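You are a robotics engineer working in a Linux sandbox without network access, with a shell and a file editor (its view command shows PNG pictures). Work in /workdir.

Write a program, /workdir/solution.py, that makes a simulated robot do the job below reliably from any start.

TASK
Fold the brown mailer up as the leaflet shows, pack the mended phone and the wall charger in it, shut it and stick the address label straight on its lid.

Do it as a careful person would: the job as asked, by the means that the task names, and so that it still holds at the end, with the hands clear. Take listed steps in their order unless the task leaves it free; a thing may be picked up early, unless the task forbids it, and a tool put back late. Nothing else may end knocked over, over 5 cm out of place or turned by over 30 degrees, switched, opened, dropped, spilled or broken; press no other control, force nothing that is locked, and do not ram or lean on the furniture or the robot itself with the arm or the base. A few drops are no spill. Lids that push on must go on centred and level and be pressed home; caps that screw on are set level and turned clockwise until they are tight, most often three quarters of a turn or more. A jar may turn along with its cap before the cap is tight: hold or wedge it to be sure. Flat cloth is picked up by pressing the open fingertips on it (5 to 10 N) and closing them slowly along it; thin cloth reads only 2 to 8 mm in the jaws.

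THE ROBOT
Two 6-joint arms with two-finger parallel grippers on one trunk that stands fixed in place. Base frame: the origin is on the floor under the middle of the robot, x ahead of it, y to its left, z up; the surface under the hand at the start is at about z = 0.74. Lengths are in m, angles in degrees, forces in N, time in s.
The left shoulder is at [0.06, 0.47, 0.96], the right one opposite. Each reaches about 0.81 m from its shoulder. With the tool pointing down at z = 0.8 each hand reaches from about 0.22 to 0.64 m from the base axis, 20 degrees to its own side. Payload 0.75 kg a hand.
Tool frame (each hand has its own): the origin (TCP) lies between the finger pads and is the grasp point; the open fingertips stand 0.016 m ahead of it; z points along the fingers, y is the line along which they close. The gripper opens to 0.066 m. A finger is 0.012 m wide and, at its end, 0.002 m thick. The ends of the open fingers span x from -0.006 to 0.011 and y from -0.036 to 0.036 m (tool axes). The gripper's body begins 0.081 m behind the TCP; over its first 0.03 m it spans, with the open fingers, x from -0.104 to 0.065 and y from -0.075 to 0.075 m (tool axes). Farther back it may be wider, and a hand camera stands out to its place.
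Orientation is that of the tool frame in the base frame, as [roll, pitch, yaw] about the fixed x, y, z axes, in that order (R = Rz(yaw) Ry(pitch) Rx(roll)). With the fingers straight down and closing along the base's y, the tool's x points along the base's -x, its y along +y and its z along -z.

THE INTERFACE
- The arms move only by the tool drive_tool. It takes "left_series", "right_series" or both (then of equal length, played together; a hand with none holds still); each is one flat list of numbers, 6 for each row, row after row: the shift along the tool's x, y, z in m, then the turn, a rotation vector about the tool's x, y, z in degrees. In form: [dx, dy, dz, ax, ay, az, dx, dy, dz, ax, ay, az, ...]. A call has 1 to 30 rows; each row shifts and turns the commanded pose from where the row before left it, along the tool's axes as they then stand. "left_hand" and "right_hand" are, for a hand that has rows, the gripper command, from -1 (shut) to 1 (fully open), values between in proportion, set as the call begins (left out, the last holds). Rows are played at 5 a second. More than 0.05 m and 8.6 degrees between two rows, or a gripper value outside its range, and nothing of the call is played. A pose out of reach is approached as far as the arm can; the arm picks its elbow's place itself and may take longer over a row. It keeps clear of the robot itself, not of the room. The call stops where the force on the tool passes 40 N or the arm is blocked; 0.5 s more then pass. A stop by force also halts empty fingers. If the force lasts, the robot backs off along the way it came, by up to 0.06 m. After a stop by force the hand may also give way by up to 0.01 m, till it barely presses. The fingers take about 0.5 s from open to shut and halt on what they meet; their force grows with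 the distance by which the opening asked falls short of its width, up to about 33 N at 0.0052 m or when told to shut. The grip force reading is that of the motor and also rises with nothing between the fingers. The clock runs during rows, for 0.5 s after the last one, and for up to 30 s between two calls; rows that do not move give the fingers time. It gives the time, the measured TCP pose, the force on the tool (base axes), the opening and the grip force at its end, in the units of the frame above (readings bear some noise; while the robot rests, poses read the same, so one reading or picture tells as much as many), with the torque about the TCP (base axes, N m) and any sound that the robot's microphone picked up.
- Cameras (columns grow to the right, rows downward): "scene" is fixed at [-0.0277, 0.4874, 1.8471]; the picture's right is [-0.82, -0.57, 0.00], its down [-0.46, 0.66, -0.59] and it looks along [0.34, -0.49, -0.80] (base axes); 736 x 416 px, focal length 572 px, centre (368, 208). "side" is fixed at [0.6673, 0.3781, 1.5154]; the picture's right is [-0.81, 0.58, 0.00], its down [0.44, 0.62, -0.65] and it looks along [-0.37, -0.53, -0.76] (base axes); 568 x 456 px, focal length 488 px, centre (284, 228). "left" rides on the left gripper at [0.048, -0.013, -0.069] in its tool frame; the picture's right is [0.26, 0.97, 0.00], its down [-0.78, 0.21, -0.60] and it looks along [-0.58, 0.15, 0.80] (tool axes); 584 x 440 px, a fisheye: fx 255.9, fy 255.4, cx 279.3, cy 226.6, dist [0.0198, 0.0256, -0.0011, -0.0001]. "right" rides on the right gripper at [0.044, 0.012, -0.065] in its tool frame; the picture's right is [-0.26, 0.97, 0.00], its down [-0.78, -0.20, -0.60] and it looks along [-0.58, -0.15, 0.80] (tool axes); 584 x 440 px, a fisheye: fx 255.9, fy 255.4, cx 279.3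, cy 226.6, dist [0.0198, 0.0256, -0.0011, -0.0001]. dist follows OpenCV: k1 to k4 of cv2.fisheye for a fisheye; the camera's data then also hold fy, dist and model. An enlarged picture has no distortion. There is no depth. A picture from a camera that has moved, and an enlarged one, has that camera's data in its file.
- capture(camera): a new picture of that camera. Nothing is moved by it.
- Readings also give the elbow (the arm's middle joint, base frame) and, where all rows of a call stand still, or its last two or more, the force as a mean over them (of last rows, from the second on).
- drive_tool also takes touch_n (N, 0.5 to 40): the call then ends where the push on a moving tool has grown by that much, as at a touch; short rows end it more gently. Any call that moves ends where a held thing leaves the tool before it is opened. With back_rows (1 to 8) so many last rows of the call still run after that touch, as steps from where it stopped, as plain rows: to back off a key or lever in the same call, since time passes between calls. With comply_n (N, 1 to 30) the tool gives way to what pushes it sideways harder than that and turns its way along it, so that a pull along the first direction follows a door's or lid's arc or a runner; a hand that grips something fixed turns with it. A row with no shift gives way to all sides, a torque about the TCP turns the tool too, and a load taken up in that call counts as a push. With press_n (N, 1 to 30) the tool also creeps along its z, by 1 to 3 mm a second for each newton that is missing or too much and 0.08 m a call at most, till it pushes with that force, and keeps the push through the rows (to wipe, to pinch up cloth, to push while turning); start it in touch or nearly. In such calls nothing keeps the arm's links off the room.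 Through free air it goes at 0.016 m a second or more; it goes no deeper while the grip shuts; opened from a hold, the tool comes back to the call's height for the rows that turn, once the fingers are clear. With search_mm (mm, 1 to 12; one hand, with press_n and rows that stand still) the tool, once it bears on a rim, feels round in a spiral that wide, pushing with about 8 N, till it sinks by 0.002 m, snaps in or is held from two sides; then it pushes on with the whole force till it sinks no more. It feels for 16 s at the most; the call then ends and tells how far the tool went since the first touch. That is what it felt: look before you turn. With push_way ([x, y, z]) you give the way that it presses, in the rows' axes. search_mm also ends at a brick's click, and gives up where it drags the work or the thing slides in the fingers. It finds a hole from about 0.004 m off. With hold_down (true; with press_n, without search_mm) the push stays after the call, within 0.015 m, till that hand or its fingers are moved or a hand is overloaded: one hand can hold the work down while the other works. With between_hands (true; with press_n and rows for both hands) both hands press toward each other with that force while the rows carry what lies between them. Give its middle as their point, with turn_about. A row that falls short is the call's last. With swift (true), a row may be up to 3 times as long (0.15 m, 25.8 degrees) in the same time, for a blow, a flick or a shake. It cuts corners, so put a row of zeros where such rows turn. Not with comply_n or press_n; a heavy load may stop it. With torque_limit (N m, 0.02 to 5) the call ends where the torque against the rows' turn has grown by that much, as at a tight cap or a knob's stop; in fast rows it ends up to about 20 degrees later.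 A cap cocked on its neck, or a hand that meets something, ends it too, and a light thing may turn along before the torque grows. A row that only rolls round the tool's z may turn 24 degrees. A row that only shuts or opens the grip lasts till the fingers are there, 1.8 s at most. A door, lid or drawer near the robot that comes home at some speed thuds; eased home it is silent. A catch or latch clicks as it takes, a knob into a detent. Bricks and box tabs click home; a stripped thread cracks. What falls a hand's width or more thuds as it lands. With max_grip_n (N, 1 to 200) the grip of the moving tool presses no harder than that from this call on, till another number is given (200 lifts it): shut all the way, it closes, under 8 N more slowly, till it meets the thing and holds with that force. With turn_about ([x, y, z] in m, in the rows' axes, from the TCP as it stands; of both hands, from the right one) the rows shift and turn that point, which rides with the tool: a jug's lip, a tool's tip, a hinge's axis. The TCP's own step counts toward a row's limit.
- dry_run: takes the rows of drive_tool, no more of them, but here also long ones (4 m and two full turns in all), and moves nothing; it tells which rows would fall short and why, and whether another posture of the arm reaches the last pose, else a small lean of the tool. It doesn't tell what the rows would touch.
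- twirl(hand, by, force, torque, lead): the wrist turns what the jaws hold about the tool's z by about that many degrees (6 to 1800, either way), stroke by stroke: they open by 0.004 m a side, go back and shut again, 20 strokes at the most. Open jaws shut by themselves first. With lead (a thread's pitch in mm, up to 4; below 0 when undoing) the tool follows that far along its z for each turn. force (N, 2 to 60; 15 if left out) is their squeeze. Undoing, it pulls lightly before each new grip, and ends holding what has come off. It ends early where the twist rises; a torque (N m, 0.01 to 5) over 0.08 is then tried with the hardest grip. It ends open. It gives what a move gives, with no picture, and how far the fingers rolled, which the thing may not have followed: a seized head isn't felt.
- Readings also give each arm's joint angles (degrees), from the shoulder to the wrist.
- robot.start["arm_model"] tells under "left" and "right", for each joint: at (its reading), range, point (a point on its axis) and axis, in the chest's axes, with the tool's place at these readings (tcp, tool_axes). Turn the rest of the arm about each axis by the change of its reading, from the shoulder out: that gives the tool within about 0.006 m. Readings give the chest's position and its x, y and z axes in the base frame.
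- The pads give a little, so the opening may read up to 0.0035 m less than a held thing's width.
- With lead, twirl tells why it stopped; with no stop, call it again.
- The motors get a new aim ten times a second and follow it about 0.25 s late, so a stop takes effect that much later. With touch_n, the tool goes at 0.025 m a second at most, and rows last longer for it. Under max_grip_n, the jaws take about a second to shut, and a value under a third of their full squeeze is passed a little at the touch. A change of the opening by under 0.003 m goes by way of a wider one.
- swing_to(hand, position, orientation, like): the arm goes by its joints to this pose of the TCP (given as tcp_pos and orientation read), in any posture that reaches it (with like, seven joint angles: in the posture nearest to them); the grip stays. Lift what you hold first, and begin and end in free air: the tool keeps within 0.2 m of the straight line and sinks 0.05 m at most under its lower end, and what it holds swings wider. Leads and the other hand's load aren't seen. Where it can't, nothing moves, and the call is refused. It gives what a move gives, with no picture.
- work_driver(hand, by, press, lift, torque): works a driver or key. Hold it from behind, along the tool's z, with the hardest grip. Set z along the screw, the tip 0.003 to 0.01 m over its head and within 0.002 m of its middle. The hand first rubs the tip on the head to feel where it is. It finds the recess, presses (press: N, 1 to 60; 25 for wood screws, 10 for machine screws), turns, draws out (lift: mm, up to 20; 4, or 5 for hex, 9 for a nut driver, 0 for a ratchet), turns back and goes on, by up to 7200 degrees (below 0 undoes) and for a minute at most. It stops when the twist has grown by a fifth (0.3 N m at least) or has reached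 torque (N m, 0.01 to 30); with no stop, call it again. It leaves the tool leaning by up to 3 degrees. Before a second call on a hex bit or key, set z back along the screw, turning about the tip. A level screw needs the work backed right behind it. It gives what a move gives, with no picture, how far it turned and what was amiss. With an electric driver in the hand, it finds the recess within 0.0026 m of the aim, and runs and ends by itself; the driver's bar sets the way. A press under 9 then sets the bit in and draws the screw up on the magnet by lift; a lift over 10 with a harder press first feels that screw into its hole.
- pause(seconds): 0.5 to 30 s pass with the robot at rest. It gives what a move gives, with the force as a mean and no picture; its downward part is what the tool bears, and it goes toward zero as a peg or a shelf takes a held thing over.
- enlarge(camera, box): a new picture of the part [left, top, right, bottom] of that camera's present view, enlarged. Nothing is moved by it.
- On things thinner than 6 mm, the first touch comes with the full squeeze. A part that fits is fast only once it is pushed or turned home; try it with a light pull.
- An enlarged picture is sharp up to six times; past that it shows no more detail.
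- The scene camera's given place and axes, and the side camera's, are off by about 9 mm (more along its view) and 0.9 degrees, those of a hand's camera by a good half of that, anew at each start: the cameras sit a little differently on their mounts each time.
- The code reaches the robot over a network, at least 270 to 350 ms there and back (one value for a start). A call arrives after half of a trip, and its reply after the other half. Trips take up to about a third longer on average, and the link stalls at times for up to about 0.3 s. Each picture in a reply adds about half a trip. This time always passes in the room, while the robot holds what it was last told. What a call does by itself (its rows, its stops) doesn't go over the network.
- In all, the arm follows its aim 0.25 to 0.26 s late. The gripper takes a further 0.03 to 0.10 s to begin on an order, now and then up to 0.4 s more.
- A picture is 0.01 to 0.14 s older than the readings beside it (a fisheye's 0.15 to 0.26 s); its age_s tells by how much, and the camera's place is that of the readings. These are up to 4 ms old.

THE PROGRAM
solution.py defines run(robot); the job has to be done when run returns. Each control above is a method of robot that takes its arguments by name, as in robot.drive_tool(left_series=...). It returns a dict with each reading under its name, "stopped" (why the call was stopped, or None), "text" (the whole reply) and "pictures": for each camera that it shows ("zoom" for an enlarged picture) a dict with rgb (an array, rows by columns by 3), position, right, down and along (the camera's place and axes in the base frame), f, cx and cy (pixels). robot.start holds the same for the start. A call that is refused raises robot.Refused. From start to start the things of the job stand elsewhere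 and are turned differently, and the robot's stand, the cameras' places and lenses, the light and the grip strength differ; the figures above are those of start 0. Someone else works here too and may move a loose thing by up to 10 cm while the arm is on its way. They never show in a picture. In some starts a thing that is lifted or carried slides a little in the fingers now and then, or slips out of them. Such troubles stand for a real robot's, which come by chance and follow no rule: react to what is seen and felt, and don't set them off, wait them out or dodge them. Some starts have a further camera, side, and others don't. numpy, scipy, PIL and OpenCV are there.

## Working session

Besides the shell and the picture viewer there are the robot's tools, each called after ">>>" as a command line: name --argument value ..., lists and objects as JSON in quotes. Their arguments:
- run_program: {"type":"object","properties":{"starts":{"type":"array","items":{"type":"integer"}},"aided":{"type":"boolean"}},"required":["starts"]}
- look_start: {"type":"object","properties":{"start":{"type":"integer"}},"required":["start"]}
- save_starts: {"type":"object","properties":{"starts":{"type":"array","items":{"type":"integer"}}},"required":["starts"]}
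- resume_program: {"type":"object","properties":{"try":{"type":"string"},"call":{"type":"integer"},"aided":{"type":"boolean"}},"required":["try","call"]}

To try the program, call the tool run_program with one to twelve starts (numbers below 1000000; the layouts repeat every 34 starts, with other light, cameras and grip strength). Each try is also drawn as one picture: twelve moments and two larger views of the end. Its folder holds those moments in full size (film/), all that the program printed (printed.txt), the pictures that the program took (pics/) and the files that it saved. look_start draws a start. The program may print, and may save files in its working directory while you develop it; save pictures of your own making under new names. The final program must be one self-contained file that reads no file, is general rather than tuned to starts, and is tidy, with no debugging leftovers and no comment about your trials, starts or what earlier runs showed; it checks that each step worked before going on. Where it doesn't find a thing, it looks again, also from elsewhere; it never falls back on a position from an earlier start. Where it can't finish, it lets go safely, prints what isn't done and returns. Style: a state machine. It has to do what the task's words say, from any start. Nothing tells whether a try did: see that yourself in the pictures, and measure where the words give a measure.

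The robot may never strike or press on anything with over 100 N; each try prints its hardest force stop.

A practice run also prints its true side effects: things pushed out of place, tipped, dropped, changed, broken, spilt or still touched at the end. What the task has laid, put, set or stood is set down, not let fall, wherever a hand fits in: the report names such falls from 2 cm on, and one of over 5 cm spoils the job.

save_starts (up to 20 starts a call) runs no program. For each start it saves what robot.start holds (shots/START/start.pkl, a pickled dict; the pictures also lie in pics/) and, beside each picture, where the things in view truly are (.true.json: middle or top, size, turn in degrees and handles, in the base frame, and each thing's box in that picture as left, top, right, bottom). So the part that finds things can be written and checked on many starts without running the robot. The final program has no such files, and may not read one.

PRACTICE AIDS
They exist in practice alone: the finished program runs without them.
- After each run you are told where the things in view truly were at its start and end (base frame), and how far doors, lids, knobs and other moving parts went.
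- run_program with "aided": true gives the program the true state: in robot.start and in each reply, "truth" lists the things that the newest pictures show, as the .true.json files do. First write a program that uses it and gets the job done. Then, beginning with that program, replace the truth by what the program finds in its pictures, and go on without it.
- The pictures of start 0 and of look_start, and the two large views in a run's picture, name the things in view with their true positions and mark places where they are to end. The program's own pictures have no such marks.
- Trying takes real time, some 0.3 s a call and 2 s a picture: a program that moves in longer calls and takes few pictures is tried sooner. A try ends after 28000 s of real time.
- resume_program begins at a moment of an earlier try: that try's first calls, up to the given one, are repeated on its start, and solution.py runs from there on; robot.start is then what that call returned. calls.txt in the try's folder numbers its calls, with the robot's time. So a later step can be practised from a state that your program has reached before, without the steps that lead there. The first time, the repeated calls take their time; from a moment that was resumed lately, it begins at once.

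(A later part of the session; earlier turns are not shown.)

```bash
cd /workdir; cat src/base.py src/motion.py
```

```text
from collections import Counter, namedtuple

import cv2
import numpy as np
from scipy import ndimage
from scipy.optimize import least_squares
from scipy.spatial import cKDTree
from scipy.spatial.transform import Rotation

SIDES = ('left', 'right')
BOTH = SIDES[::-1]
OTHER = {'left': 'right', 'right': 'left'}
SIGN = {'left': -1, 'right': 1}
TABLE = 0.74
UP = np.array([0., 0., 1.])


class Trouble(Exception):
    """A step did not work out."""


class Slipped(Trouble):
    """What a hand held has left it."""


    """Things have been rearranged, so the step has to begin anew."""


# ---------------------------------------------------------------- geometry

def unit(v):
    v = np.asarray(v, float)
    return v / np.linalg.norm(v)


def pose(p=(0, 0, 0), R=np.eye(3)):
    T = np.eye(4)
    T[:3, :3], T[:3, 3] = R, p
    return T


def inv(T):
    return pose(-T[:3, :3].T @ T[:3, 3], T[:3, :3].T)


def on_table(x, y, yaw, z=0.):
    return pose([x, y, TABLE + z], rot([0, 0, np.radians(yaw)]))


def where(T):
    """x, y and yaw of a pose on the table."""
    return np.array([T[0, 3], T[1, 3], np.degrees(np.arctan2(T[1, 0], T[0, 0]))])


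def apply(T, X):
    return np.asarray(X, float) @ T[:3, :3].T + T[:3, 3]


def skew(a):
    return np.array([[0, -a[2], a[1]], [a[2], 0, -a[0]], [-a[1], a[0], 0]])


def rot(v):
    angle = np.linalg.norm(v)
    if angle < 1e-12:
        return np.eye(3)
    K = skew(np.asarray(v) / angle)
    return np.eye(3) + np.sin(angle) * K + (1 - np.cos(angle)) * K @ K


def rotv(R):
    w = np.array([R[2, 1] - R[1, 2], R[0, 2] - R[2, 0], R[1, 0] - R[0, 1]]) / 2
    sin, cos = np.linalg.norm(w), (np.trace(R) - 1) / 2
    if cos < -0.9:
        return Rotation.from_matrix(R).as_rotvec()
    return w if sin < 1e-9 else w * np.arctan2(sin, cos) / sin


def nudge(x):
    """The pose for a small shift and turn."""
    return pose(x[:3], rot(x[3:]))


def deviation(A, B):
    D = inv(A) @ B
    return np.r_[D[:3, 3], rotv(D[:3, :3])]


def axes(z, y):
    """The rotation with this z axis whose y axis is nearest to y."""
    z = unit(z)
    y = unit(np.asarray(y, float) - z * np.dot(y, z))
    return np.column_stack([np.cross(y, z), y, z])


def squared_up(M):
    u, _, v = np.linalg.svd(M)
    return u @ v


def between(A, B, f):
    turn = rotv(A[:3, :3].T @ B[:3, :3])
    return pose(A[:3, 3] + f * (B[:3, 3] - A[:3, 3]), A[:3, :3] @ rot(f * turn))


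def apart(A, B):
    """Distance in metres and angle in degrees between two poses."""
    return np.linalg.norm(A[:3, 3] - B[:3, 3]), np.degrees(np.linalg.norm(rotv(A[:3, :3].T @ B[:3, :3])))


def raised(T, mm):
    return pose([0, 0, mm / 1000]) @ T


def backed(T, mm):
    return T @ pose([0, 0, -mm / 1000])


def grid(*lines):
    return np.stack(np.meshgrid(*lines, indexing='ij'), -1).reshape(-1, len(lines))


def sind(a):
    return np.sin(np.radians(a))


def cosd(a):
    return np.cos(np.radians(a))


# ---------------------------------------------------------------- arms

JOINTS = [0, 1, 3, 4, 5, 6]                             # the third reading is no real joint
TIP = pose([0.003, 0, 0.016])                           # between the fingertips, from the TCP
OPEN = 0.066
GIVE = 1 / np.array([48., 265., 227., 11., 40., 10.])   # radians per N m of outer load
SAG = np.radians([0, .2, .19, 1.2, .5, 2])              # radians per N m of the arm's weight
LAG = np.radians([.27, .1, .15, .14, .17, .3])          # by friction
LOAD_LAG = np.radians([0, .115, .125, 0, 0, 0])         # by friction, per N m


class Chain:
    """Kinematics of one arm, from its joints to the point between its fingertips."""

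    def __init__(self, model, chest):
        self.q0 = np.radians(model['at'])[JOINTS]
        self.limits = np.radians(model['range'])[JOINTS]
        self.points = np.array(model['point'])[JOINTS] + chest
        self.axes = np.array([unit(model['axis'][j]) for j in JOINTS])
        self.end = pose(np.array(model['tcp']) + chest, squared_up(np.array(model['tool_axes']).T)) @ TIP
        self.K = np.array([skew(a) for a in self.axes])
        self.K2 = self.K @ self.K

    def forward(self, q):
        """Pose, Jacobian and the places of the joints."""
        d = (q - self.q0)[:, None, None]
        turns = np.eye(3) + np.sin(d) * self.K + (1 - np.cos(d)) * self.K2
        R, t, A, P = np.eye(3), np.zeros(3), np.zeros((6, 3)), np.zeros((6, 3))
        for i in range(6):
            A[i], P[i] = R @ self.axes[i], R @ self.points[i] + t
            R = R @ turns[i]
            t = P[i] - R @ self.points[i]
        T = pose(t, R) @ self.end
        return T, np.vstack([np.cross(A, T[:3, 3] - P).T, A.T]), P

    def inverse(self, T, q):
        """Joints near q for a pose, and by how much they miss it."""
        for _ in range(40):
            F, J, _ = self.forward(q)
            e = np.r_[T[:3, 3] - F[:3, 3], rotv(T[:3, :3] @ F[:3, :3].T)]
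            if np.abs(e).max() < 2e-5:
                break
            d = np.linalg.solve(J.T @ J + 1e-5 * np.eye(6), J.T @ e)
            q = np.clip(q + d / max(1, np.abs(d).max() / 0.3), *self.limits.T)
        return q, np.linalg.norm(e[:3]) + 0.1 * np.linalg.norm(e[3:])

    def postures(self, T):
        """Joints for many poses at once, with the elbow up and the wrist bent the usual way; NaN out of reach."""
        shoulder, elbow, wrist = self.points[[1, 2, 4]]
        upper, fore = np.linalg.norm(elbow - shoulder), np.linalg.norm(wrist - elbow)
        reach = np.vstack([wrist, (T @ inv(self.end) @ [*wrist, 1])[:, :3]]) - shoulder
        r = np.linalg.norm(reach, axis=1)
        opposite = lambda a, b, c: np.arccos(np.clip((a * a + b * b - c * c) / (2 * a * b), -1, 1))
        swing = np.arctan2(reach[:, 1], reach[:, 0]) * self.axes[0, 2]
        d = np.column_stack([swing, -np.arcsin(reach[:, 2] / r) - opposite(upper, r, fore), -opposite(upper, fore, r)])
        d = d[1:] - d[0]
        arm = Rotation.from_rotvec(d[:, :1] * self.axes[0]) * Rotation.from_rotvec((d[:, 1:2] + d[:, 2:]) * self.axes[1])
        frame = axes(np.cross(self.axes[3], self.axes[4]), self.axes[4])
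        straight = rot(-self.q0[4] * self.axes[4])
        hand = frame.T @ arm.inv().as_matrix() @ T[:, :3, :3] @ (straight @ self.end[:3, :3]).T @ frame
        roll, spin = np.arctan2(hand[:, 1, 0], -hand[:, 2, 0]), np.arctan2(hand[:, 0, 1], hand[:, 0, 2])
        spin = spin * np.sign(straight @ self.axes[5] @ self.axes[3])
        q = self.q0 + np.column_stack([d, roll, np.arccos(np.clip(hand[:, 0, 0], -1, 1)) - self.q0[4], spin])
        q = (q + np.pi) % (2 * np.pi) - np.pi
        return np.where(r[1:, None] < upper + fore, q, np.nan)

    def weight(self, q):
        """Rough torque of the arm's own weight on each joint."""
        T, J, P = self.forward(q)
        masses = ((0.8, (P[1] + P[2]) / 2, 1), (0.7, (P[2] + P[4]) / 2, 2), (0.6, apply(T, [-0.02, 0, -0.125]), 5))
        return sum(np.einsum('ij,ij->i', J[3:].T, np.cross(p - P, -9.81 * m * UP)) * (np.arange(6) <= last)
                   for m, p, last in masses)


class Arm:
    """One arm: where it truly is, and what to command so that its soft, sticky joints get somewhere."""

    def __init__(self, side, start):
        self.side = side
        self.chain = Chain(start['arm_model'][side], np.array(start['chest position']))
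        self.offset, self.base = np.zeros(6), np.eye(4)
        self.way, self.trim, self.force = np.zeros(6), np.zeros(6), np.zeros(3)
        self.command, self.grip, self.load = None, OPEN, None
        self.read(start)
        self.aim = self.q

    def read(self, reply):
        R = Rotation.from_euler('xyz', reply[self.side + '_orientation'], degrees=True).as_matrix()
        self.measured = pose(reply[self.side + '_tcp_pos'], R)
        T = self.measured @ TIP
        q = np.radians(reply[self.side + '_joint angles'])[JOINTS]
        F, J, _ = self.chain.forward(q)
        weight = np.repeat([10., 1.], 3)
        e, J = np.r_[T[:3, 3] - F[:3, 3], rotv(R @ F[:3, :3].T)] * weight, J * weight[:, None]
        self.q = q + np.linalg.solve(J.T @ J + np.eye(6), J.T @ e)
        self.gap = reply[self.side + '_finger_gap']
        self.squeeze = reply[self.side + '_finger_force']

    def true(self, q):
        return self.base @ self.chain.forward(q + self.offset)[0]

    @property
    def T(self):
        return self.true(self.q)

    @property
    def goal(self):
        return self.true(self.aim)

    def balls(self):
        """Balls that cover the arm and its hand: centres and radii."""
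        _, shoulder, elbow, _, wrist, _ = self.chain.forward(self.q + self.offset)[2]
        links = np.vstack([np.linspace(a, b, 12) for a, b in ((shoulder - 0.1 * UP, shoulder), (shoulder, elbow), (elbow, wrist))])
        hand = hand_points(self.T, self.gap)
        radii = np.repeat([0.085, 0.058, 0.042, 0.01, 0.015], [12, 12, 12, 2 * len(FINGER_POINTS), len(PALM_POINTS)])
        return np.column_stack([np.vstack([links, hand]), radii])

    def solve(self, T, near=None):
        q, miss = self.chain.inverse(inv(self.base) @ T, (self.aim if near is None else near) + self.offset)
        q = q - self.offset
        inside = np.all(np.abs(q - self.chain.limits.mean(1)) < np.ptp(self.chain.limits, axis=1) / 2 - 0.05)
        return q if miss < 5e-4 and inside else None

    def posture(self, T):
        """Joints for a pose, with the wrist bent the usual way; None if there are none."""
        q = self.chain.postures((inv(self.base) @ T)[None])[0] - self.offset
        return self.solve(T, q) if q[4] > 0.12 else None

    def ease(self, T):
        """For many poses, how many degrees the joints stay from their limits and from a straight elbow or wrist."""
        q = self.chain.postures(inv(self.base) @ T) - self.offset
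        low, high = self.chain.limits.T
        spare = np.column_stack([q - low, high - q, (q[:, 2] - 0.3) / 2, q[:, 4] - 0.1, (2.85 - np.abs(q[:, 3])) / 2,
                                 (high[5] - np.abs(q[:, 5])) / 2.5])
        return np.nan_to_num(np.degrees(spare.min(1)), nan=-90)

    def along(self, path):
        aims = [self.aim]
        for T in path:
            aims.append(self.solve(T, aims[-1]))
            if aims[-1] is None:
                raise Trouble(f'the {self.side} hand cannot reach {np.round(T[:3, 3], 3)}')
        return aims[1:]

    def drive(self, q, force):
        """Joint command under which the arm comes to rest at q while it pushes with a force."""
        weight, load = self.chain.weight(q), -self.chain.forward(q)[1][:3].T @ force
        return q - SAG * weight - GIVE * load + self.way * (LAG + LOAD_LAG * np.abs(weight)) + self.trim


class Hands:
    """Moves both arms through true poses of their fingertips."""

    def __init__(self, robot):
        self.robot = robot
        self.arm = {side: Arm(side, robot.start) for side in SIDES}
        self.clicks = 0

    def take(self, reply):
        if 'left_tcp_pos' in reply:
            for arm in self.arm.values():
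                arm.read(reply)
        self.clicks += any('sound' in key and 'click' in str(value) for key, value in reply.items())
        return reply

    def swing(self, side, q):
        """Go by the joints; this also makes the robot's commanded pose known."""
        arm = self.arm[side]
        arm.way, arm.trim, arm.force = np.zeros(6), np.zeros(6), np.zeros(3)
        command = arm.drive(q, arm.force)
        T = arm.chain.forward(command)[0] @ inv(TIP)
        self.take(self.robot.swing_to(
            hand=side, position=T[:3, 3].tolist(), like=np.insert(np.degrees(command), 2, 0).tolist(),
            orientation=Rotation.from_matrix(T[:3, :3]).as_euler('xyz', degrees=True).tolist()))
        arm.command, arm.aim = T, q

    def go(self, ways, step=0.03, turn=7., grip=None, force=None, **options):
        """Lead hands together, each through its poses; step and turn are the most per row."""
        ways = {s: w if isinstance(w, list) else [w] for s, w in ways.items()}
        for side in list(grip or ()) + list(force or ()):
            ways.setdefault(side, [self.arm[side].goal])
        legs = max(len(w) for w in ways.values())
        ways = {s: [self.arm[s].goal] + w + w[-1:] * (legs - len(w)) for s, w in ways.items()}
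        paths = {s: [] for s in ways}
        for i in range(legs):
            n = max(np.divide(apart(w[i], w[i + 1]), (step, turn)).max() for w in ways.values())
            n = max(1, int(np.ceil(n - 1e-6)))
            for s, w in ways.items():
                paths[s] += [between(w[i], w[i + 1], (k + 1) / n) for k in range(n)]
        return self.lead({s: self.arm[s].along(path) for s, path in paths.items()}, grip, force, **options)

    def lead(self, aims, grip=None, force=None, free=False, wait=0, sliding=False, **options):
        """Lead the hands through joint angles; a new force to push with comes on by degrees."""
        commands = {s: [] for s in aims}
        for s, path in aims.items():
            arm = self.arm[s]
            push = np.array((force or {}).get(s, arm.force), float)
            before = arm.q if free else arm.aim
            arm.trim = arm.trim * (not free)
            for k, q in enumerate(path):
                arm.way = np.clip(arm.way + (q - before) / np.radians(0.06), -1, 1)
                driven, before = arm.drive(q, arm.force + (push - arm.force) * (k + 1) / len(path)), q
                commands[s].append(arm.chain.forward(driven)[0] @ inv(TIP))
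            arm.aim, arm.force = path[-1], push
        for s, gap in (grip or {}).items():
            self.arm[s].grip = gap
            options[s + '_hand'] = float(np.clip(2 * gap / OPEN - 1, -1, 1))
            options.setdefault('max_grip_n', 200)
        ends = {s: (self.arm[s].aim, self.arm[s].force) for s in aims}
        for _ in range(4):
            try:
                return self.play(commands, wait, options)
            except Slipped:
                if not sliding:
                    raise
                commands = {s: c[-1:] for s, c in commands.items()}
                for s in aims:
                    self.arm[s].aim, self.arm[s].force = ends[s]

    def play(self, commands, wait, options):
        rows = {s: [] for s in commands}
        for targets in zip(*commands.values()):
            starts = [self.arm[s].command for s in commands]
            n = int(max(np.divide(apart(A, B), (0.0495, 8.5)).max() for A, B in zip(starts, targets))) + 1
            for s, A, B in zip(commands, starts, targets):
                for k in range(n):
                    D = inv(between(A, B, k / n)) @ between(A, B, (k + 1) / n)
                    rows[s] += D[:3, 3].tolist() + np.degrees(rotv(D[:3, :3])).tolist()
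                self.arm[s].command = B
        rows = {s: r + [0.] * 6 * wait for s, r in rows.items()}
        for i in range(0, max(map(len, rows.values())), 180):
            self.drive({s: r[i:i + 180] for s, r in rows.items()}, options)

    def drive(self, rows, options):
        reply = self.take(self.robot.drive_tool(**{s + '_series': r for s, r in rows.items()}, **options))
        why = reply['stopped'] or next((f'{k}: {v}' for k, v in reply.items() if 'out of reach' in k), None)
        if why:
            holding = {s: (arm.aim, arm.force) for s, arm in self.arm.items() if s not in rows and s not in why and arm.force.any()}
            for side, arm in self.arm.items():      # a stop resets the commanded poses of both hands
                self.swing(side, arm.q)
            for side, (aim, force) in holding.items():
                self.lead({side: [aim]}, force={side: force}, sliding=True)
            raise (Slipped if 'left the tool' in why else Trouble)(why)

    def close(self, side, gap, most=200, wait=2):
        """Set a hand's opening while it stands still."""
        self.arm[side].grip, self.arm[side].load = gap, None
        try:
            self.drive({side: [0.] * 6 * wait}, {side + '_hand': 2 * gap / OPEN - 1, 'max_grip_n': most})
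        except Slipped:
            pass
        return self.arm[side].gap

    def error(self, side):
        return self.arm[side].goal[:3, 3] - self.arm[side].T[:3, 3]

    def settle(self, *sides, within=0.001, tries=3):
        """Correct what is left between the hands and their goals."""
        for _ in range(tries):
            off = [s for s in sides if np.linalg.norm(self.error(s)) > within]
            if not off:
                break
            for s in off:
                arm = self.arm[s]
                if np.linalg.norm(self.error(s)) > 0.015:
                    raise Trouble(f'something is in the way of the {s} hand')
                miss = arm.aim - arm.q
                miss = miss * (np.abs(miss) > np.radians(0.03))
                same = miss * arm.way > 0
                arm.trim = arm.trim + np.where(same, 0.9, 0.3) * miss
                arm.way = np.where(miss == 0, arm.way / 2, np.clip(arm.way * same + miss / np.radians(0.12), -1, 1))
            self.go({s: self.arm[s].goal for s in off})
```

```bash
cd /workdir; cat src/shape.py src/card.py src/room.py src/poses.py
```

```text
# ---------------------------------------------------------------- the gripper's shape

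def block(x, y, back):
    return [(-1, 0, 0, -x[0]), (1, 0, 0, x[1]), (0, -1, 0, -y[0]), (0, 1, 0, y[1]), (0, 0, 1, -back[0]), (0, 0, -1, back[1])]


def solid(planes):
    planes = np.array(planes, float)
    return planes / np.linalg.norm(planes[:, :3], axis=1)[:, None] * [1, 1, 1, 0.001]


FINGER = solid(block((-23, 30), (0, 27), (0, 87)) + [(0, 1, .47, 2), (1, 0, .35, 5), (-1, 0, .35, 5)])
PALM_BLOCKS = [((-23, 30), (-77, 77), (87, 110)), ((-116, -68), (-24, 24), (107, 150)), ((33, 60), (-35, 35), (82, 110)),
               ((-70, 36), (-36, 36), (110, 240))]
PALM = [solid(block(*b)) for b in PALM_BLOCKS]


def lattice(*spans, step):
    """Points on the faces of a block."""
    X = grid(*[np.linspace(a, b, int(np.ceil((b - a) / step)) + 1) for a, b in spans])
    return X[((X == X.min(0)) | (X == X.max(0))).any(1)]


STAND_FRONT, STAND_TOP = 0.18, 0.862     # the robot keeps its hands ahead of the one or above the other
STAND_BALLS = grid([0.11, 0.145], np.arange(-0.6, 0.6, 0.025), [0.828], [0.03])
PALM_POINTS = np.vstack([lattice(*b, step=20) for b in PALM_BLOCKS]) * [.001, .001, -.001]
FINGER_POINTS = np.array([(x * min(5 + .35 * d, 26), y * min(2 + .47 * d, 27), -d)
                          for d in (4, 16, 28, 40, 52, 64, 76) for x in (-1, 1) for y in (0, 1)]) / 1000
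FINGERTIPS = np.array([[0, 0.035, 0], [0, -0.035, 0]])


def hand_points(T, gap):
    finger = FINGER_POINTS + [0, gap / 2, 0]
    return apply(T, np.vstack([finger, finger * [1, -1, 1], PALM_POINTS]))


def hand_distance(T, gap, X, fingers=True):
    """Roughly how far each point is from a gripper at pose T."""
    L = apply(inv(T), X)
    parts = [(L, part) for part in PALM]
    if fingers:
        parts.append((np.column_stack([L[:, 0], np.abs(L[:, 1]) - gap / 2, L[:, 2]]), FINGER))
    return np.min([(Y @ part[:, :3].T - part[:, 3]).max(1) for Y, part in parts], axis=0)

# ---------------------------------------------------------------- the mailer
# Its frame lies under the middle of its floor: u to the right, v to the back, z up.

CARD = 0.0026
Panel = namedtuple('Panel', 'parent pivot axis outline')


def panel(parent, pivot, axis, outline):
    outline = np.array(outline) / 1000
    if cv2.contourArea(np.float32(outline), True) < 0:
        outline = outline[::-1]
    return Panel(parent, np.array([*np.divide(pivot, 1000), CARD / 2]), np.array([*axis, 0.]), outline)


def cut_blank():
    """The panels as they lie flat (mm), each with the crease that joins it to its parent."""
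    whole = lambda half: half + [(-u, v) for u, v in half[::-1]]
    panels = {
        'floor': panel(None, (0, 0), (1, 0), whole([(88.3, -51.5), (88.3, 51.5)])),
        'front': panel('floor', (0, -51.5), (-1, 0), whole(
            [(0.01, -100.3), (5.1, -101.7), (8.8, -105.4), (10.2, -110.4), (85, -110.4), (85, -51.5)])),
        'back': panel('floor', (0, 51.5), (1, 0), whole([(85, 51.5), (85, 110.6)])),
        'lid': panel('back', (0, 110.6), (1, 0), whole([(77, 110.6), (77, 210.2)])),
        'tuck': panel('lid', (0, 210.2), (1, 0), whole(
            [(72.1, 210.2), (72.1, 240.7), (70.5, 249), (65.7, 256.3), (58.5, 261), (50, 262.7)]))}
    ear = [(85, 107.8), (107.7, 106.7), (131.5, 92.7), (131.5, 59.2), (127.3, 55), (85, 54.5)]
    flaps = (
        ('outer', 'floor', 88.3, [(88.3, -51.5), (93, -52.8), (147.3, -52.8), (147.3, 52.8), (93, 52.8), (88.3, 51.5)]),
        ('top', '{} outer', 147.3, [(147.3, -48.6), (154.1, -48.6), (154.1, 48.6), (147.3, 48.6)]),
        ('inner', '{} top', 154.1, [(154.1, -48.6), (209.6, -45.5), (209.6, -9.1), (212.6, -7), (212.6, 7), (209.6, 9.1),
                                    (209.6, 45.5), (154.1, 48.6)]),
        ('front ear', 'front', 85, [(u, -v) for u, v in ear]),
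        ('back ear', 'back', 85, ear),
        ('wing', 'lid', 77, [(77, 203.3), (126.3, 186.2), (126.3, 155), (115, 136.7), (101.5, 122.7), (91.5, 117), (77, 113.7)]))
    for side, sign in SIGN.items():
        for name, parent, crease, outline in flaps:
            panels[f'{side} {name}'] = panel(parent.format(side), (sign * crease, 0), (0, -sign), [(sign * u, v) for u, v in outline])
    return panels


PANELS = cut_blank()
NAMES = list(PANELS)
CREASES = NAMES[1:]
SLOTS = [np.array([(s * 78.8, -10.9), (s * 78.8, 10.9), (s * 83.4, 10.9), (s * 83.4, -10.9)][::s]) / 1000 for s in (-1, 1)]


def carries(crease, name):
    return name is not None and (name == crease or carries(crease, PANELS[name].parent))


def panel_poses(folds):
    """Where each panel is, in the mailer's frame, when the creases are folded by these angles.

    The floor's angle is that by which it is tipped up about the back crease."""
    heel, R = np.array([0, 0.0515, 0]), rot([-np.radians(folds.get('floor', 0.)), 0, 0])
    poses = {'floor': pose(heel - R @ heel, R)}
    for name in CREASES:
        p = PANELS[name]
        R = rot(p.axis * np.radians(folds.get(name, 0.)))
        poses[name] = poses[p.parent] @ pose(p.pivot - R @ p.pivot, R)
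    return poses


def along_outline(outline, step):
    """Points along a polygon, and the outward direction at each."""
    points, outward = [], []
    for a, b in zip(outline, np.roll(outline, -1, 0)):
        n = int(round(np.linalg.norm(b - a) / step))
        points += [a + (b - a) * (k + 0.5) / n for k in range(n)]
        outward += [unit(b - a)[::-1] * [1, -1]] * n
    return np.array(points), np.array(outward)


def rim_samples():
    """Points round all panels: the panel, the place, the outward direction and the crease (0 at a cut edge)."""
    rows = []
    for k, (name, own) in enumerate(PANELS.items()):
        joins = [c for c in CREASES if name in (c, PANELS[c].parent)]
        for outline in [own.outline] + SLOTS * (name == 'floor'):
            for xy, out in zip(*along_outline(outline, 0.005)):
                on = [c for c in joins if abs((xy - PANELS[c].pivot[:2]) @ PANELS[c].axis[1::-1]) < 1e-4]
                rows.append([k, *xy, 0, *out, 0, NAMES.index(on[0]) if on else 0])
    rows = np.array(rows)
    return rows[:, 0].astype(int), rows[:, 1:4], rows[:, 4:7], rows[:, 7].astype(int)


RIM_PANEL, RIM, RIM_OUT, RIM_CREASE = rim_samples()
CARRIES = np.array([[carries(c, name) for c in CREASES] for name in NAMES])


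def inside(outline, xy):
    a, b, x, y = outline.T, np.roll(outline, -1, 0).T, xy[:, :1], xy[:, 1:2]
    return (((a[1] > y) != (b[1] > y)) & (x < a[0] + (y - a[1]) * (b[0] - a[0]) / (b[1] - a[1] + 1e-12))).sum(1) % 2 == 1


def panel_fill(name):
    outline = PANELS[name].outline
    xy = grid(*[np.arange(a + 0.006, b, 0.012) for a, b in zip(outline.min(0), outline.max(0))])
    xy = np.vstack([xy[inside(outline, xy)], RIM[RIM_PANEL == NAMES.index(name), :2][::2]])
    return np.column_stack([xy, np.full(len(xy), CARD / 2)])


FILL = {name: panel_fill(name) for name in NAMES}


def card_points(box, folds):
    return np.vstack([apply(box @ T, FILL[name]) for name, T in panel_poses(folds).items()])


def edges_in_view(folds, eye):
    """The edges that an eye sees: points, outward directions, directions along them and their panels."""
    frames = np.array(list(panel_poses(folds).values()))
    eyes = np.einsum('kji,kj->ki', frames[:, :3, :3], eye - frames[:, :3, 3])
    faces = CARD * (eyes[:, 2] > CARD / 2)
    R = frames[RIM_PANEL, :3, :3]
    X = np.einsum('nij,nj->ni', R, RIM + faces[RIM_PANEL, None] * UP) + frames[RIM_PANEL, :3, 3]
    far = np.linalg.norm(eye - X, axis=1)
    bent = np.array([True] + [abs(folds.get(c, 0)) > 25 for c in CREASES])
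    seen = (np.abs(eyes[RIM_PANEL, 2]) > 0.12 * far) & bent[RIM_CREASE]
    for k, name in enumerate(NAMES):
        L = apply(inv(frames[k]), X)
        t = (faces[k] - L[:, 2]) / (eyes[k, 2] - L[:, 2] + 1e-12)
        behind = np.flatnonzero(seen & (RIM_PANEL != k) & (t * far > 0.001) & (t < 1))
        seen[behind[inside(PANELS[name].outline, L[behind] + t[behind, None] * (eyes[k] - L[behind]))]] = False
    out = np.einsum('nij,nj->ni', R[seen], RIM_OUT[seen])
    return X[seen], out, np.cross(out, R[seen, :, 2]), RIM_PANEL[seen]

# ---------------------------------------------------------------- the room on the table

SIZES = {'phone': np.array([0.112, 0.049, 0.016]), 'charger': np.array([0.069, 0.035, 0.018]),
         'label': np.array([0.052, 0.074, 0.075]), 'feeder': np.array([0.12, 0.118, 0.075])}
CELL = 0.004
MAP_X, MAP_Y, MAP_Z = np.arange(0.06, 0.9, CELL), np.arange(-0.64, 0.64, CELL), np.arange(CELL / 2, 0.32, CELL)


def signed_distance(solid):
    return np.float32(ndimage.distance_transform_edt(~solid) - ndimage.distance_transform_edt(solid) + solid - 0.5) * CELL


def look_up(field, X):
    cells = np.rint((X - [MAP_X[0], MAP_Y[0], TABLE + MAP_Z[0]]) / CELL).astype(np.int32)
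    return field[tuple(cells[..., i].clip(0, n - 1) for i, n in enumerate(field.shape))]


def block_distance(T, size, X):
    """How far points are from a block that stands on the table at pose T."""
    d = np.abs(apply(inv(T), X) - size * UP / 2) - size / 2
    return np.linalg.norm(d.clip(0), axis=-1) + d.max(-1).clip(max=0)


class Room:
    """The table's outline, the heights of what stands on it for good, and the loose things."""

    def __init__(self, table, heights, things):
        self.table, self.things = signed_distance(~table), things
        self.field = signed_distance(heights[..., None] > MAP_Z)

    def support(self, X):
        """How far points are from the table's edge, on its inner side."""
        return look_up(self.table, X)

    def clearance(self, X, but=()):
        d = look_up(self.field, X)
        for name, T in self.things.items():
            if name not in but:
                near = (np.abs(X[..., 0] - T[0, 3]) < 0.12) & (np.abs(X[..., 1] - T[1, 3]) < 0.12)
                d[near] = np.minimum(d[near], block_distance(T, SIZES[name], X[near]))
        return d


def carried(frames, X):
    """The points X as each of many frames carries them."""
    return np.float32(X) @ np.float32(frames[:, :3, :3]).transpose(0, 2, 1) + np.float32(frames[:, None, :3, 3])


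def frames_at(places):
    frames = np.tile(pose([0, 0, TABLE]), (len(places), 1, 1))
    frames[:, :2, 3], frames[:, :3, :3] = places[:, :2], Rotation.from_euler('z', places[:, 2:], degrees=True).as_matrix()
    return frames

# ---------------------------------------------------------------- hand poses in the mailer's frame

WALLS = {'back': 1, 'front': -1}


def hand(side, tip, lean=(0, 0), spin=-90, finger=None, gap=66, low=False):
    """A hand pose (mm), written for the right hand and mirrored for the left.

    lean: to where the hand leans from its tip, along u and v; spin: on which side its camera is;
    finger: the tip is that of the finger on this side; low: the tip's lowest corner counts."""
    mirror = np.array([SIGN[side], 1, 1])
    z = -unit([*np.tan(np.radians(lean)), 1]) * mirror
    R = axes(z, np.cross(-UP, np.array([cosd(spin), sind(spin), 0]) * mirror))
    p = np.array(tip, float) * mirror / 1000
    if finger is not None:
        p -= R[:, 1] * np.sign(R[:, 1] @ (np.array([*finger, 0]) * mirror)) * gap / 2000
    if low:
        p[2] += 0.005 * abs(R[2, 0]) + 0.002 * abs(R[2, 1])
    return pose(p, R)


def touching(side, name, spot, folds, lean, spin, off=0):
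    """The pose that lays shut fingertips on the outer face of a panel of the right half, or off mm from it.

    Where the finger's flank would meet the panel's edge first, the tip stands that much farther off."""
    P = panel_poses(folds)[name]
    normal, edge = -P[:3, 2], apply(P, RIM[RIM_PANEL == NAMES.index(name)])
    tip = apply(P, [spot[0] / 1000, spot[1] / 1000, 0]) * 1000
    tip += normal * (np.abs(normal @ hand('right', tip, lean, spin)[:3, :2]) @ [5, 2])
    while hand_distance(hand('right', tip, lean, spin), 0, edge).min() < 0:
        tip += normal
    return hand(side, tip + off * normal, lean, spin)


def on_card(side, u, v, lean, spin=-90):
    return hand(side, [u, v, CARD * 1000], lean, spin, low=True)


def across_ear(side, lean, z=1, v=51.3, gap=62, rock=0):
    """The open hand across a front ear, turned about the fingertip that stands v before the floor's middle."""
    turned = pose([SIGN[side] * 0.098, -v / 1000, z / 1000], rot([-np.radians(lean), 0, 0]))
    return turned @ hand(side, [0, 0, 0], (rock, 0), 0, (0, 1), gap)


def tipping(grasp, a):
    """The hand that holds the front wall upright, with the floor tipped up about the back crease."""
    return pose([0, 0.103 * (1 - cosd(a)), 0.103 * sind(a)]) @ grasp


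def before_front(side, a, off=0):
    """Shut fingers whose flank meets the front wall's edge."""
    return hand(side, [25, -61 - 59 * cosd(a) - off, max(6, 59 * sind(a) - 15)], (22, -5))


def on_front(side, a):
    return touching(side, 'front', (25, -96), {'front': a}, (22, -5), -90)


def behind_back(side, a):
    """Shut fingers under the lid, then ever nearer to the back crease as the wall goes over."""
    r, lean = np.interp(a, [85, 140, 146], [180, 65, 50]), (np.interp(a, [70, 125], [58, 20]), np.interp(a, [70, 110], [0, 10]))
    return hand(side, [np.interp(a, [85, 140], [45, 10]), 51.5 + r * cosd(a) + 6 * sind(a), r * sind(a) - 3 * cosd(a)], lean)


def holding(side, front, u=45, lean=25):
    return hand(side, [u, -51.5 - 45 * cosd(front), 32], (lean, 0), 180)


def on_ear(side, wall, a, off=0):
    """Shut fingers behind an ear. At a back ear they begin low, lest the wall lean in, and lean away from the lid's wing."""
    folds = {'front': 90, 'back': np.interp(a, [90, 165], [88, 66]), f'right {wall} ear': a}
    if wall == 'front':
        return touching(side, 'right front ear', (118, -77), folds, (53, np.interp(a, [60, 120], [0, -10])), -100, off)
    lean = np.interp(a, [0, 130], [50, 42]), np.interp(a, [0, 45, 90], [0, -12, -20])
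    return touching(side, 'right back ear', (120, np.interp(a, [30, 90], [70, 77])), folds, lean, -88, off)


def on_back(side, a, off=0):
    return touching(side, 'right wing', (97, 135), {'back': a}, (55, 5), -90, off)


def under_side(side, u):
    return hand(side, [u, -12, 22], (50, 0))


def on_side(side, a, off=0):
    lean, spin = np.interp(a, [25, 45, 70, 92], [50, 42, 32, 22]), np.interp(a, [45, 70, 92], [-90, -45, 30])
    return touching(side, 'right inner', (186, -12), {'right outer': a}, (lean, 0), spin, off)


def astride_side(side, u, z, lean, gap):
    return hand(side, [u, -8, z], (lean, -6), 90, (-1, 0), gap)


def on_roof(side, outer, top, inner, off=0):
    """The open hand's inner finger on an inner wall that is bent over already."""
    tip = apply(panel_poses({'right outer': outer, 'right top': top, 'right inner': inner})['right inner'], [0.186, 0, -off / 1000])
    return astride_side(side, tip[0] * 1000, tip[2] * 1000, 16, 48)


def on_rim(side, z, u=79.5, outer=90):
    wall = lambda a: panel_poses({f'{side} outer': a})[f'{side} outer']
    return wall(outer) @ inv(wall(90)) @ hand(side, [u, -8, z], (0, -12), 0)


def on_wing(side, a, off=0):
    folds = {'back': np.interp(a, [80, 130], [91, 84]), 'lid': np.interp(a, [70, 140], [10, -8]), 'right wing': a}
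    return touching(side, 'right wing', (117, 155), folds, (55, np.interp(a, [60, 150], [0, -25])), -90, off)


def pinching_tuck(side, back, lid, tuck):
    frame = lambda **folds: panel_poses({'back': back, **folds})['tuck']
    tip = apply(frame(), [0, 0.246, CARD / 2]) * 1000
    return frame(lid=lid, tuck=tuck) @ inv(frame()) @ hand(side, [20, *tip[1:]], (20, 4), 180)


def steadying(side, z):
    return hand(side, [86, 0, z], (42, 0), 0, gap=60, low=True)


def lid_spot(r, lid, tuck=0):
    """A spot (mm) on the outside of the tuck flap, r beyond its crease, or on the lid if r is below zero."""
    poses = panel_poses({'back': np.interp(lid, [-45, -30], [85, 89]), 'lid': lid, 'tuck': tuck})
    return apply(poses['tuck' if r > 0 else 'lid'], [0.02, 0.2102 + r / 1000, 0]) * 1000


def behind_lid(side, lid, r, lean, off=0):
    """The open hand's far finger behind the lid, r from the tuck flap's crease."""
    tip = max(lid_spot(-r, lid), lid_spot(0, lid) - r * np.array([0, sind(lean), cosd(lean)]), key=lambda p: p[1])
    return hand(side, tip + [0, off, 0], (10, lean), 180, (0, 1))


def astride_lid(side, lid, tuck, a, b):
    """One finger on the lid and one on the tuck flap, a and b from their crease: the pose and the opening."""
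    A, B = lid_spot(-a, lid), lid_spot(b, lid, tuck)
    gap = np.linalg.norm(A - B)
    return hand(side, A, (10, np.degrees(np.arcsin((B[2] - A[2]) / gap))), 180, (0, 1), gap), gap / 1000


def on_lid(side, lid, lean=0, gap=66):
    return hand(side, lid_spot(-47, lid), (10, lean), 180, (0, 1), gap)


def gripping(lean, z):
    """The right hand across the middle of a thing that lies with its length along u."""
    return hand('right', [0, 0, z], (lean, 0), 180)


def pinching_label(swing, spin, back=0, up=0):
    """The left hand at the near end of the label, in the label's frame; it may swing about its closing line."""
    T = hand('left', [0, -28 - back, up], (0, -50), spin)
    return T @ pose(R=rot([0, np.radians(swing), 0]))


LABEL_SPOT = pose([0.016, 0, 0.061])
LABEL_GRIPS = ((0, 0), (0, 180), (20, 0), (-20, 180), (40, 0), (-40, 180), (-40, 0), (40, 180))


def laying(grip, a, up=0, back=0):
    """The hand that holds the label by its near end, with its far end on the lid and a degrees between them."""
    return LABEL_SPOT @ pinching_label(*grip, 66 * cosd(a) - 65 + back, 66 * sind(a) + up)


def label_in_fingers(grip):
    """The label's frame in that of the hand, once it stands straight out from the fingers."""
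    return inv(pinching_label(*grip)) @ pose([0, -0.028, 0], rot([np.radians(-40), 0, 0])) @ pose([0, 0.028, 0])


def on_label(u=0, v=25, z=0):
    return LABEL_SPOT @ hand('right', [u, v, z], (25, 28), 180, low=True)


def dabbing(v, z=0):
    return LABEL_SPOT @ hand('right', [0, v, z], (0, 0), -90)
```

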